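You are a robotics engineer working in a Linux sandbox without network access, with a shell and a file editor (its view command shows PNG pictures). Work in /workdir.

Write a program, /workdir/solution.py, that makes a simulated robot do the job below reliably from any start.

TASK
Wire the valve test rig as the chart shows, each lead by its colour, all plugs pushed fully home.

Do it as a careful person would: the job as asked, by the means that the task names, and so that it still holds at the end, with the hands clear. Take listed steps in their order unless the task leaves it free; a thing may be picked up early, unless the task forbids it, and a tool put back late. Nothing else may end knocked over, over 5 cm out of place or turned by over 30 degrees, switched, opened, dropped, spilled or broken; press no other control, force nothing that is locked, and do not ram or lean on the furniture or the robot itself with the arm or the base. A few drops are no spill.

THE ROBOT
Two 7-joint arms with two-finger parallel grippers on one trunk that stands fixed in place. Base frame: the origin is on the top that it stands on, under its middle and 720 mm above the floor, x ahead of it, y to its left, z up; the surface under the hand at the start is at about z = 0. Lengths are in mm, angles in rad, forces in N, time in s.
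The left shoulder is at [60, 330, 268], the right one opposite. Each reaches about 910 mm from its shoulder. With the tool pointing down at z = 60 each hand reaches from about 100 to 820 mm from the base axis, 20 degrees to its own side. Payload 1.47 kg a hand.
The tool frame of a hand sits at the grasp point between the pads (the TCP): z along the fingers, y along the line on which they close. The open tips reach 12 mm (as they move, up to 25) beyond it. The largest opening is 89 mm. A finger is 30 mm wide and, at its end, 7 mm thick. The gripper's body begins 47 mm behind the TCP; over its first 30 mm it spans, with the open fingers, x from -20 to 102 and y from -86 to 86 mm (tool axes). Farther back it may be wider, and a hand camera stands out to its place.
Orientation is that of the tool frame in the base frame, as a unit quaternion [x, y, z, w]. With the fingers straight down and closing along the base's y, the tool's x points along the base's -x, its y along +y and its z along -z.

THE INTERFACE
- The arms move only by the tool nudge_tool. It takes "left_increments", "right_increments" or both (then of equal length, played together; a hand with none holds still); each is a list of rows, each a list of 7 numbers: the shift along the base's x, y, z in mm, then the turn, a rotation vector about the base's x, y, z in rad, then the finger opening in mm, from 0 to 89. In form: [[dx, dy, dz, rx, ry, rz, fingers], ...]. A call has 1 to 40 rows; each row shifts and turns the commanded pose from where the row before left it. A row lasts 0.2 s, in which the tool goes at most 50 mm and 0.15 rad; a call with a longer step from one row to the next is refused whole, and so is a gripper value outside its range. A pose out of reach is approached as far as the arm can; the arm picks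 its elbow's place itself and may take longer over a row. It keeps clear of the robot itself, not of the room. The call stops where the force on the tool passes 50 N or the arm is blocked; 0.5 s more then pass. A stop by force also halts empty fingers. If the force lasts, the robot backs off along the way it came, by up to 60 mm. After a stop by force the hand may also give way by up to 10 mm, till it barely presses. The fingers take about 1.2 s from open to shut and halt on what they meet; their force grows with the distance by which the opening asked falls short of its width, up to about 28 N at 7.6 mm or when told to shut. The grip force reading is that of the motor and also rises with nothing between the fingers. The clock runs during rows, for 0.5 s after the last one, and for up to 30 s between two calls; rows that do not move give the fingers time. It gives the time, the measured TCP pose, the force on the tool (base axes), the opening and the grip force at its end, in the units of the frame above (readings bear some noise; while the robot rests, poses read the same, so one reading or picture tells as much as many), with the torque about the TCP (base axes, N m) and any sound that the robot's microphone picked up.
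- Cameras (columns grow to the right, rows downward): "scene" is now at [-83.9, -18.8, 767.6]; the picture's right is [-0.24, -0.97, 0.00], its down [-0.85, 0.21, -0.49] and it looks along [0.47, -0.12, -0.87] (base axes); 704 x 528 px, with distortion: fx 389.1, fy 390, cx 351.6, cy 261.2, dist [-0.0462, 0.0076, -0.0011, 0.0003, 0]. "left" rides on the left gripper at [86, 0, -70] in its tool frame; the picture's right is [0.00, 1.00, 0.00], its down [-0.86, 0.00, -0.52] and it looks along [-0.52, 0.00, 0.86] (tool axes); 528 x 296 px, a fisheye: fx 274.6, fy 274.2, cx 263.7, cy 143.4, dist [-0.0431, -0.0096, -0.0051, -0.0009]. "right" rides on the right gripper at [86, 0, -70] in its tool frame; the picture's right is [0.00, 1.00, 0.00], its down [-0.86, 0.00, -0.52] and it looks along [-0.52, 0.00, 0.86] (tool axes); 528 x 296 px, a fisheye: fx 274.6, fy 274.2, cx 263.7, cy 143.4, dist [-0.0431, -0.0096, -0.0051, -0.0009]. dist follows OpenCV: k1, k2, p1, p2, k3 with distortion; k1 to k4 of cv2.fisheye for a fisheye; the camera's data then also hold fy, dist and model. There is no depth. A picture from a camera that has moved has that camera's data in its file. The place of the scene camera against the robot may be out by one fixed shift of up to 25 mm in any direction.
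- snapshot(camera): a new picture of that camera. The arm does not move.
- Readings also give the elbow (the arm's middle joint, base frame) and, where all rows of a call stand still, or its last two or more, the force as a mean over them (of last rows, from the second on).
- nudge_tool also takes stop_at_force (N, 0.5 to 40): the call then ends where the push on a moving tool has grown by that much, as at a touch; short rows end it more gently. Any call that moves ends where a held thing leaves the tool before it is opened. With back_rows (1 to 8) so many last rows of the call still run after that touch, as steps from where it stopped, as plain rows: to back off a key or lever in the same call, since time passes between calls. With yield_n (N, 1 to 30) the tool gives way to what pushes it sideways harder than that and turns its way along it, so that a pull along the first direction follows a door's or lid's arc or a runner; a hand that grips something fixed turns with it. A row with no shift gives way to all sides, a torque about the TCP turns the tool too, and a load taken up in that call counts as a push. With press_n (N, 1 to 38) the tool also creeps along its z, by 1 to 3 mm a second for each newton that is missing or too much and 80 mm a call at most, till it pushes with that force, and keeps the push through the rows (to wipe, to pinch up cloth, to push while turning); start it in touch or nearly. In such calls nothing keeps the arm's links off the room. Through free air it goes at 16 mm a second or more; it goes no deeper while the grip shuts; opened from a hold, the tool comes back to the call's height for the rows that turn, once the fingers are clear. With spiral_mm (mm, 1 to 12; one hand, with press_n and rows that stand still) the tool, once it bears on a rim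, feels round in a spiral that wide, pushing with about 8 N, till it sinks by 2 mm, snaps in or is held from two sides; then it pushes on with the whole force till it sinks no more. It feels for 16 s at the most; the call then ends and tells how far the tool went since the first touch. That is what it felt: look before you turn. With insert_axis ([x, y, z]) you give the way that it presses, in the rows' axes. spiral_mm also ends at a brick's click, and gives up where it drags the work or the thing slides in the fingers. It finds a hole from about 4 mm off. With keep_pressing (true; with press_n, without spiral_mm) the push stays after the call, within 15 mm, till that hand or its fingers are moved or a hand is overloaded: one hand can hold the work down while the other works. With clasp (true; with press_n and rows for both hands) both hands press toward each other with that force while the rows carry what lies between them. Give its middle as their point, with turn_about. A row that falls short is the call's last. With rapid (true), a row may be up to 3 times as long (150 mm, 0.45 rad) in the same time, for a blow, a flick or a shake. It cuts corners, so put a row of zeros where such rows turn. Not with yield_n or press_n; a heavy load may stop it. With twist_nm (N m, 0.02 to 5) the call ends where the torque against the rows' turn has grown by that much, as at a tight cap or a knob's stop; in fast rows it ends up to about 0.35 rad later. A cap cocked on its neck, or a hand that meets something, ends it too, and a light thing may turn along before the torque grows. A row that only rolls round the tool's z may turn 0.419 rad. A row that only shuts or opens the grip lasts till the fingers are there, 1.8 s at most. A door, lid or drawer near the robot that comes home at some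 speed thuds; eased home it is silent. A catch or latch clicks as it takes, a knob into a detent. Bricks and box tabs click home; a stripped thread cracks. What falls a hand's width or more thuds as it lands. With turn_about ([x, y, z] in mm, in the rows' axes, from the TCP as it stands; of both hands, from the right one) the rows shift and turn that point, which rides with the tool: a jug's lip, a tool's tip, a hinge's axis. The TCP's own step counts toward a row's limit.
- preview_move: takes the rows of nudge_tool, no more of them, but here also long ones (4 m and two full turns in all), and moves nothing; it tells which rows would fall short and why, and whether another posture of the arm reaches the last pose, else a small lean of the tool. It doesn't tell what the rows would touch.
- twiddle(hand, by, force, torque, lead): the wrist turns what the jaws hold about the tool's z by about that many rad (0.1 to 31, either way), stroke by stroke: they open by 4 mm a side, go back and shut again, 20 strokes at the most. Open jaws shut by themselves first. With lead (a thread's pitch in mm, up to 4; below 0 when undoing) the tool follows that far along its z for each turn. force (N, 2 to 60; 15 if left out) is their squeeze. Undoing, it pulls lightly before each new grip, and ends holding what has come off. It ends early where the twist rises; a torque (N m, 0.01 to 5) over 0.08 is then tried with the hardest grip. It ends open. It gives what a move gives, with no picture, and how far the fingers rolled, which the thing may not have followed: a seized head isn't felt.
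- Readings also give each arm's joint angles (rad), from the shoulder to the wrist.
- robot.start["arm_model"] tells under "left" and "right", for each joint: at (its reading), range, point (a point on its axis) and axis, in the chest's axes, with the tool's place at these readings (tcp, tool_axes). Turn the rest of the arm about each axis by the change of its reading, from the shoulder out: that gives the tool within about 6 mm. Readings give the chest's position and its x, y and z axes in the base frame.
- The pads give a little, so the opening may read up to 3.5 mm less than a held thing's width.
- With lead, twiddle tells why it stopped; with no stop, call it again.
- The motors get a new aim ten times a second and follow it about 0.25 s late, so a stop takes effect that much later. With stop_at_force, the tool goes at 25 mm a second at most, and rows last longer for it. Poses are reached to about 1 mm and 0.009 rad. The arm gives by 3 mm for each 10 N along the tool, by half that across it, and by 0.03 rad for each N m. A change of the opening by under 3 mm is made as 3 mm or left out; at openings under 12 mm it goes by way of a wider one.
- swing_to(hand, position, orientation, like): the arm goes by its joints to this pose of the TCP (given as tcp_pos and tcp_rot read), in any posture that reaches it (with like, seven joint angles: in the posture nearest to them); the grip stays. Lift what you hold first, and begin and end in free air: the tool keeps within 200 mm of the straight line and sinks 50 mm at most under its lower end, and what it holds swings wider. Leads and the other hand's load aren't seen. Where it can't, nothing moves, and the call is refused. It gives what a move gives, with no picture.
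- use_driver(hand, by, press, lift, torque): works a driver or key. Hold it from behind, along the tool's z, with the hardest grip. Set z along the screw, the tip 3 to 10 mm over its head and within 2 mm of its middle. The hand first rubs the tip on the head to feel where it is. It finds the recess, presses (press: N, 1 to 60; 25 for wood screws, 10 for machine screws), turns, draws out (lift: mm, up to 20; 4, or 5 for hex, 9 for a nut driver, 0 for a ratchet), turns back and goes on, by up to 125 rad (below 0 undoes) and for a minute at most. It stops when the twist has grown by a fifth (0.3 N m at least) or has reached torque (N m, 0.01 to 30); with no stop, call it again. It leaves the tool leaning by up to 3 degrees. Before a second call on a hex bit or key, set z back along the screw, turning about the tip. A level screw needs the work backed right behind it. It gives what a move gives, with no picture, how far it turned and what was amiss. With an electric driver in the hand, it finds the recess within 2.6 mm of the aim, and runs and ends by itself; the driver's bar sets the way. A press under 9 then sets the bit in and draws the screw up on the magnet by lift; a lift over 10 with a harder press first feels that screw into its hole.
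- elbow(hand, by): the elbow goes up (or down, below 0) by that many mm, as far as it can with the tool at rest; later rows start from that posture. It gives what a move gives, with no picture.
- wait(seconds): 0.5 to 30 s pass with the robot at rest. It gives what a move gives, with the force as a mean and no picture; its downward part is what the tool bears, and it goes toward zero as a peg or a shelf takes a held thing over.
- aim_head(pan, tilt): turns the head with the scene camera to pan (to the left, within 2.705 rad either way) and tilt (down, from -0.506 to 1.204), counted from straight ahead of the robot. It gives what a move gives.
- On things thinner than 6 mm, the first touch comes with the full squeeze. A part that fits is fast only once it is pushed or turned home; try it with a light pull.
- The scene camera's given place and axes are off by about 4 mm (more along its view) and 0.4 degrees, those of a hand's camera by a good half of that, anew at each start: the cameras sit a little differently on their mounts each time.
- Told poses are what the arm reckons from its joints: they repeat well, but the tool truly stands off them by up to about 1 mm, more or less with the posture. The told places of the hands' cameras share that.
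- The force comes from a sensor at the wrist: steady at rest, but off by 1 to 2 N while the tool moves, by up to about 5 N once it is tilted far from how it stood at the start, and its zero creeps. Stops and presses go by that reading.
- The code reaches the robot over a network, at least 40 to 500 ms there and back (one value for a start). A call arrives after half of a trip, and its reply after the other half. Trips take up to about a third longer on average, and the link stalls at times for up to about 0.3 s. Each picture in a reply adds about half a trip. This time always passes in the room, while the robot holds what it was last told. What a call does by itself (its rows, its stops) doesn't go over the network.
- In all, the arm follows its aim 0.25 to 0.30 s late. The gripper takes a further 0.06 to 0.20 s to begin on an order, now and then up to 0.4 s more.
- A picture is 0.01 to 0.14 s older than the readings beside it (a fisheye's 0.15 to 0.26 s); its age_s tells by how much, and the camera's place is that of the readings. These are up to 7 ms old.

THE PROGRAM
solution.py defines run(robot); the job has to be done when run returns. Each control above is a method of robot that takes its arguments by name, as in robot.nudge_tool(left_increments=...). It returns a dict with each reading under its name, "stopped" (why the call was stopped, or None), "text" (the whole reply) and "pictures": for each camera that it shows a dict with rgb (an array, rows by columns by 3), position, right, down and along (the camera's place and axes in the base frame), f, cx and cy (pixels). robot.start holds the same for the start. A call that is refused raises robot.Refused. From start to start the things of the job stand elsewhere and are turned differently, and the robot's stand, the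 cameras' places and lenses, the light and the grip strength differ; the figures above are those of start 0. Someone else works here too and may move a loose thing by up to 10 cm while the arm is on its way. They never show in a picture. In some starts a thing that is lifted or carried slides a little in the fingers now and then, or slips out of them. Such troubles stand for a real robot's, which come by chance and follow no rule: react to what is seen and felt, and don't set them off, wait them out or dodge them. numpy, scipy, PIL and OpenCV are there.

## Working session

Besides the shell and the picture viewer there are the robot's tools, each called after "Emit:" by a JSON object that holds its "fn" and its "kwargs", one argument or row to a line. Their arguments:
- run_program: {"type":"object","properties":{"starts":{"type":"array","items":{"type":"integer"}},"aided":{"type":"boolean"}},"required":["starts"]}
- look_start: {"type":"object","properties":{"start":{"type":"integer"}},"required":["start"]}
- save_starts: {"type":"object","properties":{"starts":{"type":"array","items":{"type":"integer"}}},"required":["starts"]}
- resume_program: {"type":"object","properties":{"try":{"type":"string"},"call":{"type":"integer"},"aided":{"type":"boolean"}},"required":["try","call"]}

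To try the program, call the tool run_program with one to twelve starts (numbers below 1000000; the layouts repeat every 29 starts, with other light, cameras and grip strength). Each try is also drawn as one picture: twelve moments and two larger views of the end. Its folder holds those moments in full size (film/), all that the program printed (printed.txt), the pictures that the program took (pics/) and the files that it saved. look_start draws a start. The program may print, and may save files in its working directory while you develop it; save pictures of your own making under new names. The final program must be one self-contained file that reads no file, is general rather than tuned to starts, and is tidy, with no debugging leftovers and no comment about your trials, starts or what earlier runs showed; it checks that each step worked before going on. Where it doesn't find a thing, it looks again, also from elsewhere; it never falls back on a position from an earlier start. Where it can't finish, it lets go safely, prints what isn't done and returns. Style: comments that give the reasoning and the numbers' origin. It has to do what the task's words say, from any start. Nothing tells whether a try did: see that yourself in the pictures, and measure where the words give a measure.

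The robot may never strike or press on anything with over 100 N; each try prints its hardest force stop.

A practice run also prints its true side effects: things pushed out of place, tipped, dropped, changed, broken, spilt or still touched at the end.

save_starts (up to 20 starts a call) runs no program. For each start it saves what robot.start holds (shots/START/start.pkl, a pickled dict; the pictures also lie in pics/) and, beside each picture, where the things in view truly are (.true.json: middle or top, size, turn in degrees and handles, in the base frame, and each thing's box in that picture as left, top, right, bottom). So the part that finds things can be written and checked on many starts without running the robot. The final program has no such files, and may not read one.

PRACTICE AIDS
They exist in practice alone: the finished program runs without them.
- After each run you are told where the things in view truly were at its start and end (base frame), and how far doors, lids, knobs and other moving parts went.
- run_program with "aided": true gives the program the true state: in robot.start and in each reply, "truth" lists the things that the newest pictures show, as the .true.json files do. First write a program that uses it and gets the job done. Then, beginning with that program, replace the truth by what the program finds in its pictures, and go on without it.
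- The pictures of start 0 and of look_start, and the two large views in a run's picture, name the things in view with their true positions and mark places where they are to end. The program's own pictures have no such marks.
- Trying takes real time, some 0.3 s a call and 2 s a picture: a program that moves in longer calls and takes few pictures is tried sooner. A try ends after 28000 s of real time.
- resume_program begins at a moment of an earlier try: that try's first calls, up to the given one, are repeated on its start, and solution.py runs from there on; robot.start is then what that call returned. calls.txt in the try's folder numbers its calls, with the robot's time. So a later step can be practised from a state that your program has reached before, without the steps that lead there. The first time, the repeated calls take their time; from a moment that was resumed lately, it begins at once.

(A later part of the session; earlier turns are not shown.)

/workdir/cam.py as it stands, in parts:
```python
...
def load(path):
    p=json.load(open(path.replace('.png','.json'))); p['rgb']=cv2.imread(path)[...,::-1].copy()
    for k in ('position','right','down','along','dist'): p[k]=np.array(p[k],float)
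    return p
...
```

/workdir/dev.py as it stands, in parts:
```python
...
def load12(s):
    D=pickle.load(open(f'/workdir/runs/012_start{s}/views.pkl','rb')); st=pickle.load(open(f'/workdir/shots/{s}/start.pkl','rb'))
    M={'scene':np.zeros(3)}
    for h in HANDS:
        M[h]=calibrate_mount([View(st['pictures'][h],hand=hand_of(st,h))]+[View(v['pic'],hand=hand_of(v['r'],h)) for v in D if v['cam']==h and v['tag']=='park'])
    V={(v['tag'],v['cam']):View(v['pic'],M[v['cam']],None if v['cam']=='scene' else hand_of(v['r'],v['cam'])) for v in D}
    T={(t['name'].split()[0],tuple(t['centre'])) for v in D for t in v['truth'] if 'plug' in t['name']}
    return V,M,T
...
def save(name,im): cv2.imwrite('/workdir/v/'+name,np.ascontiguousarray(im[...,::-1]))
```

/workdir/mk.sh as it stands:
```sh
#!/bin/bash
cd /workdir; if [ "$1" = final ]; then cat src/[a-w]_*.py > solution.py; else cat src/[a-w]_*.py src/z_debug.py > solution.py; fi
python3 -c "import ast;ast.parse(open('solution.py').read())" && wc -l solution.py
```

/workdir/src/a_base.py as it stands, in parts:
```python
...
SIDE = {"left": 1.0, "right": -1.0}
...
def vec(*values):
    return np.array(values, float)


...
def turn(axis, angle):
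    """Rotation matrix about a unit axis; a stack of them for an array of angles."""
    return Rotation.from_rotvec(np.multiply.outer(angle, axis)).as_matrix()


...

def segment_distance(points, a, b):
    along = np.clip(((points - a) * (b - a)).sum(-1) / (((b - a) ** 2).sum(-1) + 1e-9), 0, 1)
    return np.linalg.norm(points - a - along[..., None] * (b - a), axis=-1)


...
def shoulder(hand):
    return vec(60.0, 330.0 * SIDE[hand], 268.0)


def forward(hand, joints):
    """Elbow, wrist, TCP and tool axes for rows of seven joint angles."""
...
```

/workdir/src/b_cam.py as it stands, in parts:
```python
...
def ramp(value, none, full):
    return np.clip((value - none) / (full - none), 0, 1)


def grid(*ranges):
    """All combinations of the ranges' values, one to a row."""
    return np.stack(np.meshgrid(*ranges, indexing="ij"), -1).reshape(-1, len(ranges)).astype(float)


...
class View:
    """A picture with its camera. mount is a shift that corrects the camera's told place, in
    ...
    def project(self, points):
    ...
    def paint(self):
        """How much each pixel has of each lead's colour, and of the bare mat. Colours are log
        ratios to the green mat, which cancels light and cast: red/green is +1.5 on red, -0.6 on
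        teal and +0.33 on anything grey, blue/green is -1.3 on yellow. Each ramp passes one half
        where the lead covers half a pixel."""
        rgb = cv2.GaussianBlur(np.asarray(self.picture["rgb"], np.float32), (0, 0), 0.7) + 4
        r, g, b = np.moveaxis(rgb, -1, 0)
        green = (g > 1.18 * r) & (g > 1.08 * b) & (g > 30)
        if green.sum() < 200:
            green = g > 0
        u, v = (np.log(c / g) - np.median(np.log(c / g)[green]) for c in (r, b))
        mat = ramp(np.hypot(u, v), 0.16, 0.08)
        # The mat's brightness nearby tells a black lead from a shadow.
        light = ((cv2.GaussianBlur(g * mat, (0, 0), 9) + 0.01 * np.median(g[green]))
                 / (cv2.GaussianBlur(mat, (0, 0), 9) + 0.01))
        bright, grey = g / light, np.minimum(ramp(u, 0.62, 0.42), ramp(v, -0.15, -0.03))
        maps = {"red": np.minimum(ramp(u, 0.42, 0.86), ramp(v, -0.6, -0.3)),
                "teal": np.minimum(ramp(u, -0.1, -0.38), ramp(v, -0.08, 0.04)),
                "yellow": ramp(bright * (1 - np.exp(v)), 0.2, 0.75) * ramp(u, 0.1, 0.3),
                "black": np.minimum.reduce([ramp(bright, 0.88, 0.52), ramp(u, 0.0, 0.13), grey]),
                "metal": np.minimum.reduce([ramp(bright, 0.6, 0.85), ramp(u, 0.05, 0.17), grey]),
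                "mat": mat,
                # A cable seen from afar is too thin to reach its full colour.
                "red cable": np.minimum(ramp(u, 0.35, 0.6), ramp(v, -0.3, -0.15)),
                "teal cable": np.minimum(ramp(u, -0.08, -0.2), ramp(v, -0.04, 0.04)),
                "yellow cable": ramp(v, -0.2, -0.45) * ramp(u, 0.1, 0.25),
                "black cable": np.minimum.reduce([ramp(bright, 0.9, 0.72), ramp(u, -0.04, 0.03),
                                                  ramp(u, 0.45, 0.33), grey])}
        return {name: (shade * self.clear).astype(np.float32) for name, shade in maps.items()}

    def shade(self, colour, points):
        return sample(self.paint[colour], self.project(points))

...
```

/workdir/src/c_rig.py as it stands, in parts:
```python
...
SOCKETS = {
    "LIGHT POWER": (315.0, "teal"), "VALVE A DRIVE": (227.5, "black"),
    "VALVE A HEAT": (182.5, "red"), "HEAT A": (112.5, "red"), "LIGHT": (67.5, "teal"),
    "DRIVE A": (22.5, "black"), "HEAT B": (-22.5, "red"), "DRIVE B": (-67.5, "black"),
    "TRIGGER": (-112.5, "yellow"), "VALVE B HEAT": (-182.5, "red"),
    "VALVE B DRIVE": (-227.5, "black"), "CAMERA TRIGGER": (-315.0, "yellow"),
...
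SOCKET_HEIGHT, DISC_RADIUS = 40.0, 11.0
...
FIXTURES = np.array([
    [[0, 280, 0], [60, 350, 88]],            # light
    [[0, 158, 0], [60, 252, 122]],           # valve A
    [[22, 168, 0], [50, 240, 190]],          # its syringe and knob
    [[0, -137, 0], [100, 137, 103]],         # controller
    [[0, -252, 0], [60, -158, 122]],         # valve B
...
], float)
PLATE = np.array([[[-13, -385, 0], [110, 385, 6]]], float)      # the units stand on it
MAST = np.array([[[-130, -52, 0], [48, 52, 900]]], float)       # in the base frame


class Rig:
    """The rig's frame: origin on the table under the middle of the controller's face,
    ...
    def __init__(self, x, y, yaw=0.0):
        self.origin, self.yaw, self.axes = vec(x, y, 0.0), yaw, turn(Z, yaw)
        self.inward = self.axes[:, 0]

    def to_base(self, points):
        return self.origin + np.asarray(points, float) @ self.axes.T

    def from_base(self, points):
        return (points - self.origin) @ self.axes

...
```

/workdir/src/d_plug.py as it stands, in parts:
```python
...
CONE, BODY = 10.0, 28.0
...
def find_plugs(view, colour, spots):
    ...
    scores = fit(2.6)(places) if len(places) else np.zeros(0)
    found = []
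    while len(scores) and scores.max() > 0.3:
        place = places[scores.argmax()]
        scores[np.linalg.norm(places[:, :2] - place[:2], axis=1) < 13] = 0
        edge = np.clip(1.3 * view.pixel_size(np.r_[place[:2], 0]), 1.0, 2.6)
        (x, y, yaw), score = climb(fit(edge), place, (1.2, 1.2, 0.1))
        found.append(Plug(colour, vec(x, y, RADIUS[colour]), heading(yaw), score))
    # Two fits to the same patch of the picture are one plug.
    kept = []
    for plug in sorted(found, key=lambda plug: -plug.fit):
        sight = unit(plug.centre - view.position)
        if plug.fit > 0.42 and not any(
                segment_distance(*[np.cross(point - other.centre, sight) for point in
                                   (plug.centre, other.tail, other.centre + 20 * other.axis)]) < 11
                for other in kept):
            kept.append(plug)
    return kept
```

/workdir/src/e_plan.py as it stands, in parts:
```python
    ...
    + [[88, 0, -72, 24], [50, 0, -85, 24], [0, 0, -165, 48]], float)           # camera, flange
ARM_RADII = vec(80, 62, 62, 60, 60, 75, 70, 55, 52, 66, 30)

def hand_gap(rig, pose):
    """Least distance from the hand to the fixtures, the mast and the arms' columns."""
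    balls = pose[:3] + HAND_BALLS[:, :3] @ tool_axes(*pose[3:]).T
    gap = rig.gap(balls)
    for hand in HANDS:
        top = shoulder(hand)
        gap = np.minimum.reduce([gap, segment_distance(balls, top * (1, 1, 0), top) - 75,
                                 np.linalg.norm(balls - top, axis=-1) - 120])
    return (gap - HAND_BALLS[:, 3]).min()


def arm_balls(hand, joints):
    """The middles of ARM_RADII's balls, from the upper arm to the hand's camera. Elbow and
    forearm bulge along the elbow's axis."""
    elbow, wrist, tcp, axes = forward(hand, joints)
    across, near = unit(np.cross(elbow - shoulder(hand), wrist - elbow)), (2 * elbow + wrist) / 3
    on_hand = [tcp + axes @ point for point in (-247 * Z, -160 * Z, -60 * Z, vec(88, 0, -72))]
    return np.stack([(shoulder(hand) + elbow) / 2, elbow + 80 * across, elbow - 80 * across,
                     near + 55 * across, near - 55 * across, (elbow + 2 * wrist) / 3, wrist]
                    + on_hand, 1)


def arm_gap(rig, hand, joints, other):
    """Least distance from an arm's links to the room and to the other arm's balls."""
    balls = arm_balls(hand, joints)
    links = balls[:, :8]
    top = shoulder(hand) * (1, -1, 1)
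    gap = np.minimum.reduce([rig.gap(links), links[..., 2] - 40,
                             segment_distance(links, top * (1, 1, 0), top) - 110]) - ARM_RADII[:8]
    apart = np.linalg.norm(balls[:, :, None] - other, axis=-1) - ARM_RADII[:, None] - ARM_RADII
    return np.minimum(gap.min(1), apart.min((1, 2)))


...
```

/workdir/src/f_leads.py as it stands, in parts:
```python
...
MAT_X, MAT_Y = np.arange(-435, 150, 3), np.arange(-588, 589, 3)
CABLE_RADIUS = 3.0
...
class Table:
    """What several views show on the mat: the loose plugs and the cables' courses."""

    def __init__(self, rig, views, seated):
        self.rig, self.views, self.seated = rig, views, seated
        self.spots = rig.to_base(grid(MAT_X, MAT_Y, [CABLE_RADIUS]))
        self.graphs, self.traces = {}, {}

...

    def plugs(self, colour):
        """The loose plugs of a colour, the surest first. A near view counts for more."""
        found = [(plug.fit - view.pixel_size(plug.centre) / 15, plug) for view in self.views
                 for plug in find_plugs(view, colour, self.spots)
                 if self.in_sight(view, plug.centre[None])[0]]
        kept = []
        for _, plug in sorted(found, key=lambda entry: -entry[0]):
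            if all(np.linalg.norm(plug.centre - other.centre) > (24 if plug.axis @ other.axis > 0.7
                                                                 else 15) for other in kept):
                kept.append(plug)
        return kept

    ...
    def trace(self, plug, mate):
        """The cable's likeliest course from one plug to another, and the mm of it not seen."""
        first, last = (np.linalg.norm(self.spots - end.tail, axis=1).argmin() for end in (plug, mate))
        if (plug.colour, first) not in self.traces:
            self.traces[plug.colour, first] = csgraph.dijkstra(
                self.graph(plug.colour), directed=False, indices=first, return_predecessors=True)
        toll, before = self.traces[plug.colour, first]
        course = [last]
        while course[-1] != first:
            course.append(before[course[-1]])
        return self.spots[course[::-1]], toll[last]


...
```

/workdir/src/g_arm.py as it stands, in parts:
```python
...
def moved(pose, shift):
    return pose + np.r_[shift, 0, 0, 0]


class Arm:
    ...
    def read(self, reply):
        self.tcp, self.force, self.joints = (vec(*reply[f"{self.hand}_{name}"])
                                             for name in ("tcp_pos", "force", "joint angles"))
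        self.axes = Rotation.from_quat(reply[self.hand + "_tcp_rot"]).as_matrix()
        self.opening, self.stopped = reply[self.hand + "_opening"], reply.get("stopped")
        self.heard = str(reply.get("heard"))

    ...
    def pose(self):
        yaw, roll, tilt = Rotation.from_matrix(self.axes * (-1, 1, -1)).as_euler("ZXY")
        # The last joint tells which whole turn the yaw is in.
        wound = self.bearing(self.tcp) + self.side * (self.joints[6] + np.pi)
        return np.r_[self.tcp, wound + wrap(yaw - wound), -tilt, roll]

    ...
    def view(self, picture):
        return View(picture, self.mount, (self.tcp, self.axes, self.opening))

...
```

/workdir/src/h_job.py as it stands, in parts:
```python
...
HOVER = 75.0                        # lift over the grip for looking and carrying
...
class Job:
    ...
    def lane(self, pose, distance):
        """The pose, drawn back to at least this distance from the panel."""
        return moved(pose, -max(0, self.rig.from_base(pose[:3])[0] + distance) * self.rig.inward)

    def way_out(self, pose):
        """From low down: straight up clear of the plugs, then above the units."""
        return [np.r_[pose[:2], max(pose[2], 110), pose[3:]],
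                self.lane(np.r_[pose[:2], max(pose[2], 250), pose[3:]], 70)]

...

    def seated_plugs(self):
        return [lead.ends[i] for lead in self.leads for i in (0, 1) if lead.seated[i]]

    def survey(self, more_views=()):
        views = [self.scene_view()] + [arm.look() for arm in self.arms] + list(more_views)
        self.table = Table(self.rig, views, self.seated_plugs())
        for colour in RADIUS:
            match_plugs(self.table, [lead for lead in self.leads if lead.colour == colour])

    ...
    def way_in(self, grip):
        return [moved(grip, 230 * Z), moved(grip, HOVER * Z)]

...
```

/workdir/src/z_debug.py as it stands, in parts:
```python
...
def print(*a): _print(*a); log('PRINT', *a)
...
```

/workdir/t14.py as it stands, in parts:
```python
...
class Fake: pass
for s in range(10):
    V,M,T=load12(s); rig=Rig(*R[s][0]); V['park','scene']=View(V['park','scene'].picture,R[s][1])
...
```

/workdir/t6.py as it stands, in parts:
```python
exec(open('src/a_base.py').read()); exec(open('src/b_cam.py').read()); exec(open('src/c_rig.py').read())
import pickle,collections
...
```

View /workdir/v/m.png

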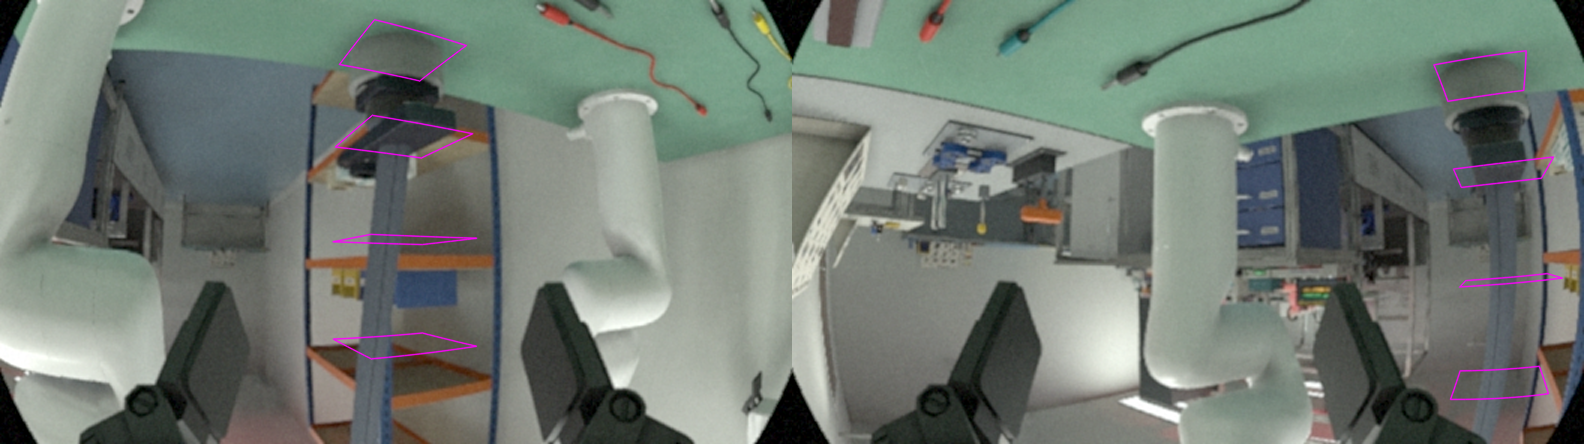

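```bash
cd /workdir && python3 - <<'E'
exec(open('dev.py').read())
Vs=[]
for f in sorted(glob.glob('runs/014_start0/pics/*.png'))[3:]:
    d=json.load(open(f[:-4]+'.json')); d['rgb']=cv2.imread(f)[...,::-1]; Vs.append(View(d))
V,M,T=load12(0); R=pickle.load(open('rigs12.pkl','rb')); sc=View(V['park','scene'].picture,R[0][1])
def onz(z,obs):
    def f(p):
        out=[]
        for v,pts in obs:
            q=v.project(np.r_[p,z]); (x0,y0),(x1,y1)=pts; out.append(q[0]-(x0+(x1-x0)*(q[1]-y0)/(y1-y0)))
        return out
    return optimize.least_squares(f,[0,0]).x
for z in (130,200,300,380): print(z,onz(z,[(Vs[0],np.array([(392,170),(370,430)])/1.5),(Vs[1],np.array([(1506-792,200),(1496-792,420)])/1.5)]))
B=np.array([[[-55,-52,0],[52,52,60]],[[-90,-28,60],[60,28,112]],[[-60,-22,112],[0,22,400]]],float)
ims=[]
for v,S,box in ((Vs[0],3,(190,0,340,150)),(Vs[1],3,(378,0,528,150)),(sc,3,(275,290,425,440))):
    im=cv2.resize((255*(np.array(v.picture['rgb'])/255)**.6).astype('u1'),None,fx=S,fy=S,interpolation=cv2.INTER_CUBIC)
    for lo,hi in B:
        C=grid(*zip(lo,hi))
        for i in range(8):
            for j in range(i):
                if (C[i]!=C[j]).sum()==1: cv2.polylines(im,[np.round(((v.project(np.linspace(C[i],C[j],6))+.5)*S-.5)*16).astype(np.int32)],False,(255,0,255),1,cv2.LINE_AA,4)
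    ims.append(im[box[1]*S:box[3]*S,box[0]*S:box[2]*S])
save('m.png',np.hstack(ims))
E
```

```text
130 [-20.17   0.54]
200 [-18.52   7.64]
300 [-49.55   2.85]
380 [-94.62 -10.02]
```

View /workdir/v/m.png

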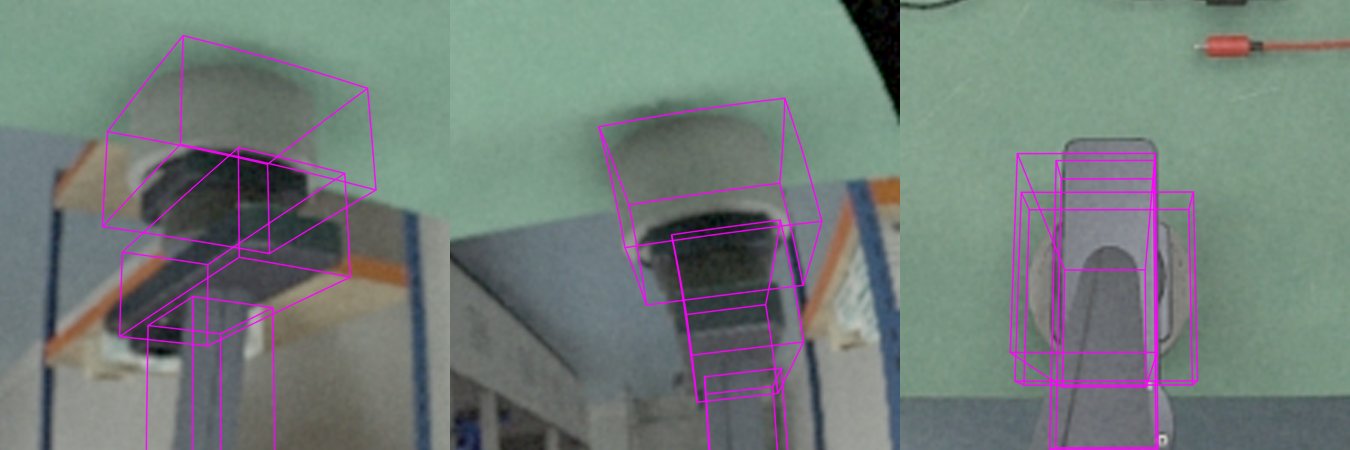

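```bash
cd /workdir && python3 - <<'E'
def sub(f,a,b):
    s=open(f).read(); assert a in s,(f,a); open(f,'w').write(s.replace(a,b))
sub('src/c_rig.py','''MAST = np.array([[[-130, -52, 0], [48, 52, 900]]], float)       # in the base frame
''','''# The scene camera's mast in the base frame: foot, bracket and post.
MAST = np.array([[[-55, -52, 0], [52, 52, 85]], [[-130, -30, 80], [76, 30, 120]],
                 [[-130, -25, 120], [5, 25, 900]]], float)
''')
sub('src/c_rig.py','''PLATE = np.array([[[-13, -385, 0], [110, 385, 6]]], float)      # the units stand on it
''','')
sub('src/a_base.py','''def segment_distance(''','''def behind_boxes(points, eye, boxes):
    """Whether any box stands between the eye and each point."""
    share = (boxes - points[:, None, None]) / (eye - points + 1e-9)[:, None, None]
    return (np.maximum(share.min(2).max(2), 0) < np.minimum(share.max(2).min(2), 1)).any(1)


def segment_distance(''')
s=open('src/f_leads.py').read()
a=s.index('    def __init__(self, rig, views, seated):'); b=s.index('    def plugs(self')
s=s[:a]+'''    def __init__(self, rig, views, filled):
        self.rig, self.views = rig, views
        self.spots = rig.to_base(grid(MAT_X, MAT_Y, [CABLE_RADIUS]))
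        self.screens = np.array(list(FIXTURES) + [
            vec(0, SOCKETS[name][0], SOCKET_HEIGHT) + [[-BODY - 2, -9, -9], [0, 9, 9]]
            for name in filled])
        self.graphs, self.traces = {}, {}

    def in_sight(self, view, points):
        """False where a fixed thing or a seated plug stands before a point."""
        return ~(behind_boxes(points, view.position, MAST) | behind_boxes(
            self.rig.from_base(points), self.rig.from_base(view.position), self.screens))

'''+s[b:]
open('src/f_leads.py','w').write(s)
sub('src/h_job.py','''    def seated_plugs(self):
        return [lead.ends[i] for lead in self.leads for i in (0, 1) if lead.seated[i]]
''','''    def filled(self):
        return [lead.sockets[i] for lead in self.leads for i in (0, 1) if lead.seated[i]]
''')
sub('src/h_job.py','self.seated_plugs()','self.filled()')
sub('src/h_job.py','''        """From low down: straight up clear of the plugs, then above the units."""
        return [np.r_[pose[:2], max(pose[2], 110), pose[3:]],
                self.lane(np.r_[pose[:2], max(pose[2], 250), pose[3:]], 70)]''','''        """From low down: straight up clear of the plugs, then up and away from the units."""
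        return [np.r_[pose[:2], max(pose[2], 103), pose[3:]],
                self.lane(np.r_[pose[:2], max(pose[2], 165), pose[3:]], 100)]''')
sub('src/h_job.py','''        return [moved(grip, 230 * Z), moved(grip, HOVER * Z)]''','''        return self.way_out(grip)[::-1]''')
sub('src/e_plan.py','''        gap = np.minimum.reduce([gap, segment_distance(balls, top * (1, 1, 0), top) - 75,
                                 np.linalg.norm(balls - top, axis=-1) - 120])''','''        gap = np.minimum(gap, segment_distance(balls, top * (1, 1, 0), top) - COLUMN_RADIUS)''')
sub('src/e_plan.py','''ARM_RADII = vec(80, 62, 62, 60, 60, 75, 70, 55, 52, 66, 30)''','''ARM_RADII = vec(60, 60, 80, 62, 62, 60, 60, 75, 70, 55, 52, 66, 30)
COLUMN_RADIUS = 60.0''')
sub('src/e_plan.py','''    """The middles of ARM_RADII's balls, from the upper arm to the hand's camera. Elbow and
    forearm bulge along the elbow's axis."""
    elbow, wrist, tcp, axes = forward(hand, joints)
''','''    """The middles of ARM_RADII's balls, from the shoulder to the hand's camera. Shoulder, elbow
    and forearm bulge along their joints' axes."""
    elbow, wrist, tcp, axes = forward(hand, joints)
    hinge = turn(Z, -SIDE[hand] * np.atleast_2d(joints)[:, 0]) @ Y
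''')
sub('src/e_plan.py','''    return np.stack([(shoulder(hand) + elbow) / 2, elbow + 80 * across, elbow - 80 * across,
''','''    return np.stack([shoulder(hand) + 75 * hinge, shoulder(hand) - 75 * hinge,
                     (shoulder(hand) + elbow) / 2, elbow + 80 * across, elbow - 80 * across,
''')
sub('src/e_plan.py','''    links = balls[:, :8]
    top = shoulder(hand) * (1, -1, 1)
    gap = np.minimum.reduce([rig.gap(links), links[..., 2] - 40,
                             segment_distance(links, top * (1, 1, 0), top) - 110]) - ARM_RADII[:8]
''','''    links, top = balls[:, 2:10], shoulder(hand) * (1, -1, 1)
    gap = np.minimum.reduce([rig.gap(links), links[..., 2] - 40, segment_distance(
        links, top * (1, 1, 0), top) - COLUMN_RADIUS]) - ARM_RADII[2:10]
''')
E
python3 t14.py
```

```text
0 r0(-64,85,-93) y0(-84,-102,96)L b0(-130,-61,85)L t0(-159,77,-96)RL b0(-229,55,-88)RL r0(-267,56,91)LR r1(-39,442,86)L r1(-260,-299,-90) b1(-221,415,91)R b1(-148,-417,-91)R t1(-111,431,81)L y1none [33, 47, 11, 10, 11] 6.1 10.2
1 r0(-92,59,-94)R y0(-53,-121,99) b0(-118,-99,92)L t0(-143,74,-74)RL b0none r0(-181,-32,79)L r1(-65,413,86)L r1(-246,-381,-101) b1(-236,309,72)R b1(-114,-455,-92)R t1(-236,415,106) y1(8,-472,-81) [68, 10, 10, 10, 10] 6.0 10.1
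2 r0(-69,41,-93)R y0(-46,-121,103) b0(-127,-93,91)L t0(-138,42,-86)RL b0(-309,-37,-103)R r0(-228,-75,97)L r1(-42,397,87)L r1(-179,-427,-83)R b1(-210,307,74)L b1(-124,-448,-89)R t1(-157,399,94)L y1none [15, 17, 10, 10, 12] 6.5 10.1
3 r0(-47,58,-85) y0(-62,-91,91) b0(-255,54,92)LR t0(-128,76,-79)RL b0(-218,69,-83)RL r0(-126,-35,82)L r1(-77,414,96)L r1(-175,-386,-98)R b1(-261,427,101) b1(-254,-302,-90) t1(-192,429,101)L y1none [22, 19, 10, 10, 11] 7.6 11.9
4 r0(-83,88,-94)R y0(-152,25,103)L b0(-117,-111,88)L t0(-201,28,-98)RL b0(-310,10,-108)RL r0(-158,-49,77)L r1(-50,442,85)L r1(-249,-393,-104) b1(-212,352,76)R b1(-129,-466,-92)R t1(-151,380,84)L y1(-90,-324,-77)RL [16, 27, 10, 10, 11, 27] 7.0 10.3
5 r0(-90,27,-92)R y0(-61,-97,75)L b0(-253,2,108)L t0(-160,-27,-91)RL b0(-169,116,-91)R r0(-172,-143,106)L r1(-76,382,89)L r1(-80,-486,-76)R b1(-171,471,91)L b1(-147,-339,-79)RL t1(-150,328,86)LR y1(-151,-440,-104)R [60, 13, 10, 14, 19, 10] 8.3 12.3
6 r0(-62,47,-92) y0(-40,-90,98) b0(-128,-100,91)L t0(-118,62,-84)RL b0(-256,-33,-94)RL r0none r1(-50,397,88)L r1(-237,-306,-76) b1(-227,322,84)R b1(-138,-457,-90)R t1(-149,414,95)L y1(10,-442,-79) [12, 26, 10, 10, 10] 5.3 9.1
7 r0(-56,11,-94) y0(-111,49,97)L b0(-148,-55,95)L t0(-232,-6,-106)R b0(-275,34,-94)R r0(-161,67,84)LR r1(-40,365,89) r1(-197,-286,-97) b1(-240,392,87) b1(-108,-409,-84) t1(-123,332,72)LR y1(-69,-303,-82)R [46, 61, 10, 10, 10, 10] 6.4 10.9
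8 r0(-70,114,-97)R y0(-36,-58,89) b0(-145,-95,96)L t0(-141,-4,-106)R b0(-196,78,-87)RL r0(-278,-67,109) r1(-30,465,83)L r1(-171,-406,-72)R b1(-199,437,93)R b1(-1,-332,-96) t1(-40,337,72) y1(-50,-412,-91)R [71, 140, 22, 10, 29, 10] 6.9 10.8
9 r0(-40,115,-96) y0(-28,-63,91) b0(-142,-88,98)L t0(-124,44,-93)R b0(-198,87,-91) r0(-229,-16,96)L r1none r1(-197,-367,-84) b1(-189,440,90) b1(-106,-440,-83)R t1(-108,395,87)L y1(-33,-416,-90)R [10, 40, 10, 10, 11] 6.1 11.3
```

```bash
cd /workdir && sed -i 's/behind_boxes(points, view.position, MAST) |/behind_boxes(points, view.position, MAST[:2]) |/' src/f_leads.py && sed 's/range(10)/(0,8)/' t14.py > t14b.py && python3 -m cProfile -s tottime t14b.py | head -24 | cut -c1-330
```

```text
0 r0(-59,89,-92) y0(-84,-102,96)L b0(-130,-61,85)L t0(-156,80,-94)RL b0(-229,55,-88)RL r0(-262,58,86)LR r1(-39,442,86)L r1(-260,-299,-90) b1(-221,415,91)R b1(-145,-416,-91)R t1(-111,431,81)L y1(-40,-455,-81)R [16, 34, 10, 10, 10, 11] 8.3 12.8
8 r0(-70,114,-97)R y0(-36,-58,89) b0(-145,-95,96)L t0(-141,-4,-106)R b0(-196,78,-87)RL r0(-278,-67,109) r1(-30,465,83)L r1(-171,-406,-72)R b1(-199,437,93)R b1(-1,-332,-96) t1(-40,337,72) y1(-50,-412,-91)R [51, 127, 22, 10, 29, 10] 7.1 10.7
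         6452340 function calls (6432172 primitive calls) in 24.938 seconds

   Ordered by: internal time

   ncalls  tottime  percall  cumtime  percall filename:lineno(function)
   149622    7.924    0.000    7.924    0.000 {method 'reduce' of 'numpy.ufunc' objects}
    29100    3.203    0.000    3.821    0.000 b_cam.py:41(project)
     4188    1.219    0.000    5.496    0.001 f_leads.py:71(<genexpr>)
    28736    1.017    0.000    6.246    0.000 d_plug.py:27(shade)
    48389    0.944    0.000    6.269    0.000 _linalg.py:2623(norm)
     9750    0.785    0.000    1.505    0.000 a_base.py:36(box_distance)
     1396    0.723    0.001    6.767    0.005 f_leads.py:69(trace)
      180    0.640    0.004    8.194    0.046 e_plan.py:61(plan_postures)
     1840    0.502    0.000    1.436    0.001 a_base.py:85(postures)
     1960    0.486    0.000    3.445    0.002 e_plan.py:42(arm_gap)
    48229    0.431    0.000    0.554    0.000 a_base.py:27(turn)
    28900    0.391    0.000    0.391    0.000 {remap}
    46489    0.377    0.000    0.418    0.000 shape_base.py:380(stack)
   165044    0.335    0.000    0.525    0.000 numeric.py:1420(normalize_axis_tuple)
       24    0.330    0.014    8.506    0.354 d_plug.py:52(find_plugs)
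    17804    0.274    0.000    0.876    0.000 numeric.py:1556(cross)
     1796    0.266    0.000    6.924    0.004 d_plug.py:18(plug_fit)
```

```bash
cd /workdir && python3 - <<'E'
def sub(f,a,b):
    s=open(f).read(); assert a in s,(f,a); open(f,'w').write(s.replace(a,b))
sub('src/f_leads.py','''        first, last = (np.linalg.norm(self.spots - end.tail, axis=1).argmin() for end in (plug, mate))
''','''        first, last = (abs(MAT_X - x).argmin() * len(MAT_Y) + abs(MAT_Y - y).argmin()
                       for x, y, _ in self.rig.from_base(np.array([plug.tail, mate.tail])))
''')
E
cat > t16.py <<'E'
exec(open('dev.py').read())
R=pickle.load(open('rigs12.pkl','rb'))
s=8
V,M,T=load12(s); rig=Rig(*R[s][0]); V['park','scene']=View(V['park','scene'].picture,R[s][1])
tb=Table(rig,[V['park',c] for c in ('scene','left','right')],[])
print([(rig.from_base(p.centre)[:2].round(),round(np.degrees(p.yaw)),round(p.fit,2)) for p in tb.plugs('black')]); print([rig.from_base(np.array(t[1])) for t in T if t[0]=='black'])
save('m.png',np.hstack([np.array(V['park','scene'].picture['rgb'])[100:396],V['park','right'].picture['rgb']]))
E
python3 t16.py; ./mk.sh
```

```text
[(array([-199.,  437.]), 93, np.float32(0.77)), (array([-196.,   78.]), -87, np.float32(0.73)), (array([-145.,  -95.]), 96, np.float32(0.68)), (array([-122., -451.]), -90, np.float32(0.64)), (array([  -1., -332.]), -96, np.float32(0.46)), (array([ 21., 259.]), 135, np.float32(0.45)), (array([   0., -276.]), 100, np.float32(0.45))]
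[array([-118.6 , -464.29,    8.  ]), array([-198.92,  445.77,    8.  ]), array([-195.2 ,   68.77,    8.  ]), array([-144.32,  -88.27,    8.  ])]
1096 solution.py
```

View /workdir/v/m.png

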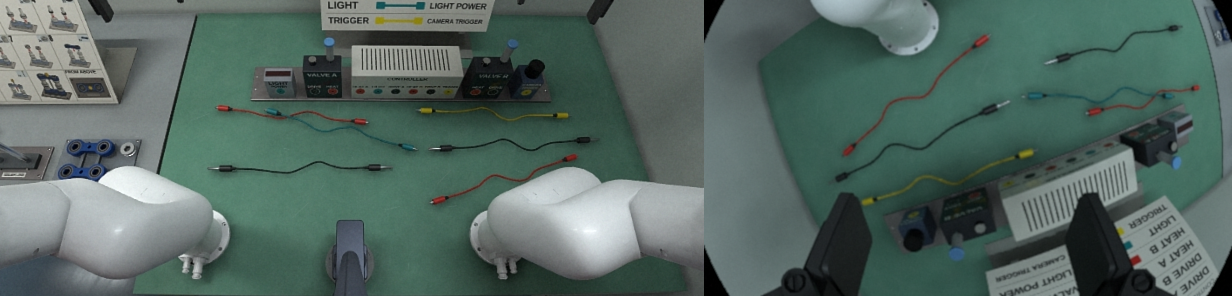

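```bash
cd /workdir && cat > t16.py <<'E'
exec(open('dev.py').read())
rows=[]
for s in (8,5):
    V,M,T=load12(s)
    f=lambda v: np.clip(v.paint['black cable'][...,None]*255+v.paint['red cable'][...,None]*vec(255,0,0)+v.paint['teal cable'][...,None]*vec(0,200,255)+v.paint['yellow cable'][...,None]*vec(255,255,0),0,255).astype('u1')
    rows.append(np.hstack([f(V['park','scene'])[100:396],f(V['park','right'])]))
save('m.png',np.vstack(rows))
v=load12(8)[0]['park','scene']; rgb=np.array(v.picture['rgb']); print(rgb[238:252,480].tolist()); print(rgb[238:252,540].tolist())
E
python3 t16.py
```

```text
[[59, 88, 76], [60, 90, 77], [63, 94, 80], [66, 98, 83], [64, 96, 83], [66, 95, 86], [60, 84, 76], [24, 42, 36], [33, 51, 44], [61, 84, 75], [63, 90, 79], [60, 89, 76], [61, 90, 77], [62, 94, 79]]
[[51, 84, 70], [53, 85, 72], [57, 86, 74], [57, 88, 77], [59, 90, 79], [59, 89, 77], [62, 90, 79], [54, 78, 69], [21, 39, 32], [24, 42, 35], [53, 76, 66], [58, 86, 73], [59, 88, 76], [59, 90, 77]]
```

View /workdir/v/m.png

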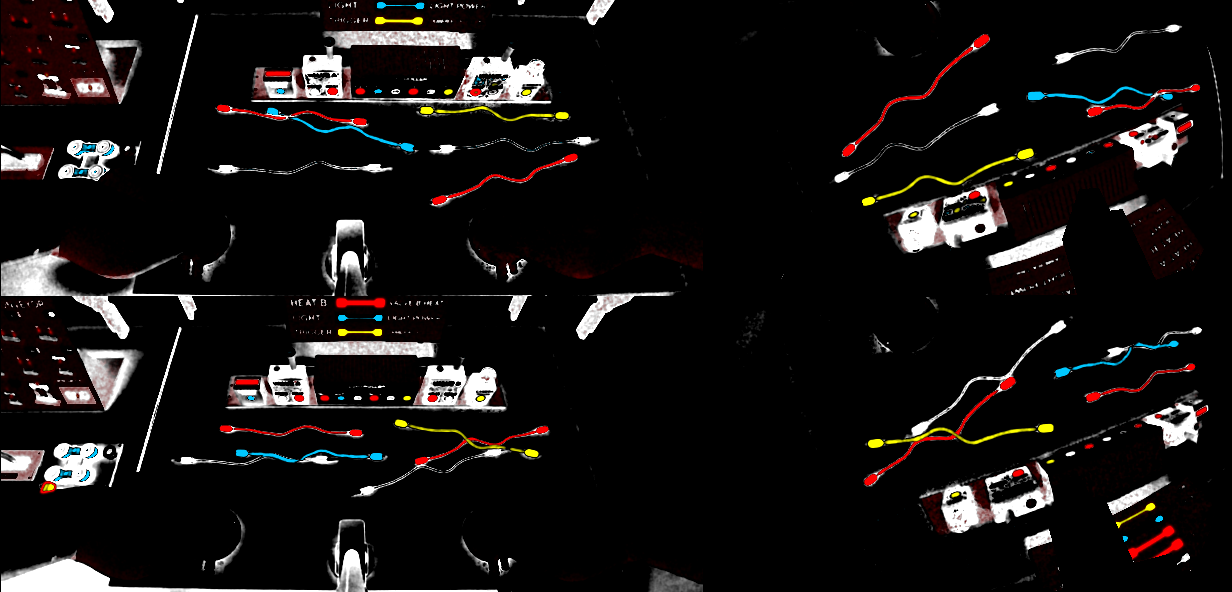

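```bash
cd /workdir && python3 - <<'E'
def sub(f,a,b):
    s=open(f).read(); assert a in s,(f,a); open(f,'w').write(s.replace(a,b))
s=open('src/b_cam.py').read()
a=s.index('''                "mat": mat,
'''); b=s.index('        return {name: (shade')
s=s[:a]+'''                "mat": mat}
        # A cable seen from afar is too thin to reach its full colour; a black one is known by
        # being dark and away from the others.
        cyan = (b - r) / light
        cables = {"red cable": np.minimum(ramp(u, 0.42, 0.62), ramp(v, -0.3, -0.15)),
                  "teal cable": ramp(cyan - np.median(cyan[green]), 0.06, 0.16) * ramp(u, 0, -0.1),
                  "yellow cable": ramp(v, -0.2, -0.45) * ramp(u, 0.1, 0.25)}
        coloured = ndimage.maximum_filter(np.maximum.reduce(list(cables.values())), 5)
        maps.update(cables, **{"black cable": ramp(bright, 0.88, 0.7) * ramp(coloured, 0.8, 0.4)})
'''+s[b:]
open('src/b_cam.py','w').write(s)
sub('src/d_plug.py','''        if plug.fit > 0.42 and not any(''','''        ring = plug.centre + 24 * turn(Z, yaws) @ X
        if plug.fit > 0.42 and view.shade("mat", ring).mean() > 0.15 and not any(''')
sub('src/d_plug.py','''    # Two fits to the same patch of the picture are one plug.''','''    # A plug has some mat round it, and two fits to the same patch of the picture are one plug.''')
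E
python3 t16.py >/dev/null; python3 t14.py | sed 's/([^)]*)//g'; ./mk.sh
```

```text
0 r0 y0L b0L t0RL b0RL r0LR r1L r1 b1R b1R t1L y1R [10, 10, 10, 10, 10, 11] 3.8 7.7
1 r0R y0 b0L t0RL b0 r0L r1L r1 b1R b1R t1 y1 [20, 10, 10, 10, 10, 10] 4.4 8.7
2 r0R y0 b0L t0RL b0R r0L r1L r1R b1L b1R t1L y1 [10, 10, 10, 10, 12, 10] 4.5 8.4
3 r0 y0 b0LR t0RL b0RL r0L r1L r1R b1 b1 t1L y1R [10, 10, 10, 10, 13, 11] 4.5 9.2
4 r0R y0L b0L t0RL b0 r0L r1L r1 b1R b1R t1L y1RL [10, 56, 10, 10, 12, 27] 4.5 7.8
5 r0R y0L b0L t0RL b0R r0L r1L r1R b1L b1RL t1LR y1R [54, 10, 10, 14, 25, 10] 4.2 7.6
6 r0 y0 b0L t0RL b0RL r0none r1L r1 b1R b1R t1L y1 [10, 10, 10, 10, 10] 4.5 8.1
7 r0 y0L b0L t0R b0R r0LR r1 r1 b1 b1 t1LR y1R [10, 10, 10, 10, 10, 10] 3.7 7.9
8 r0R y0 b0L t0R b0RL r0 r1L r1R b1R b1R t1 y1R [10, 10, 24, 10, 30, 10] 3.9 7.9
9 r0 y0 b0L t0R b0 r0L r1 r1 b1 b1R t1L y1R [10, 10, 13, 10, 10, 11] 4.7 9.9
1099 solution.py
```

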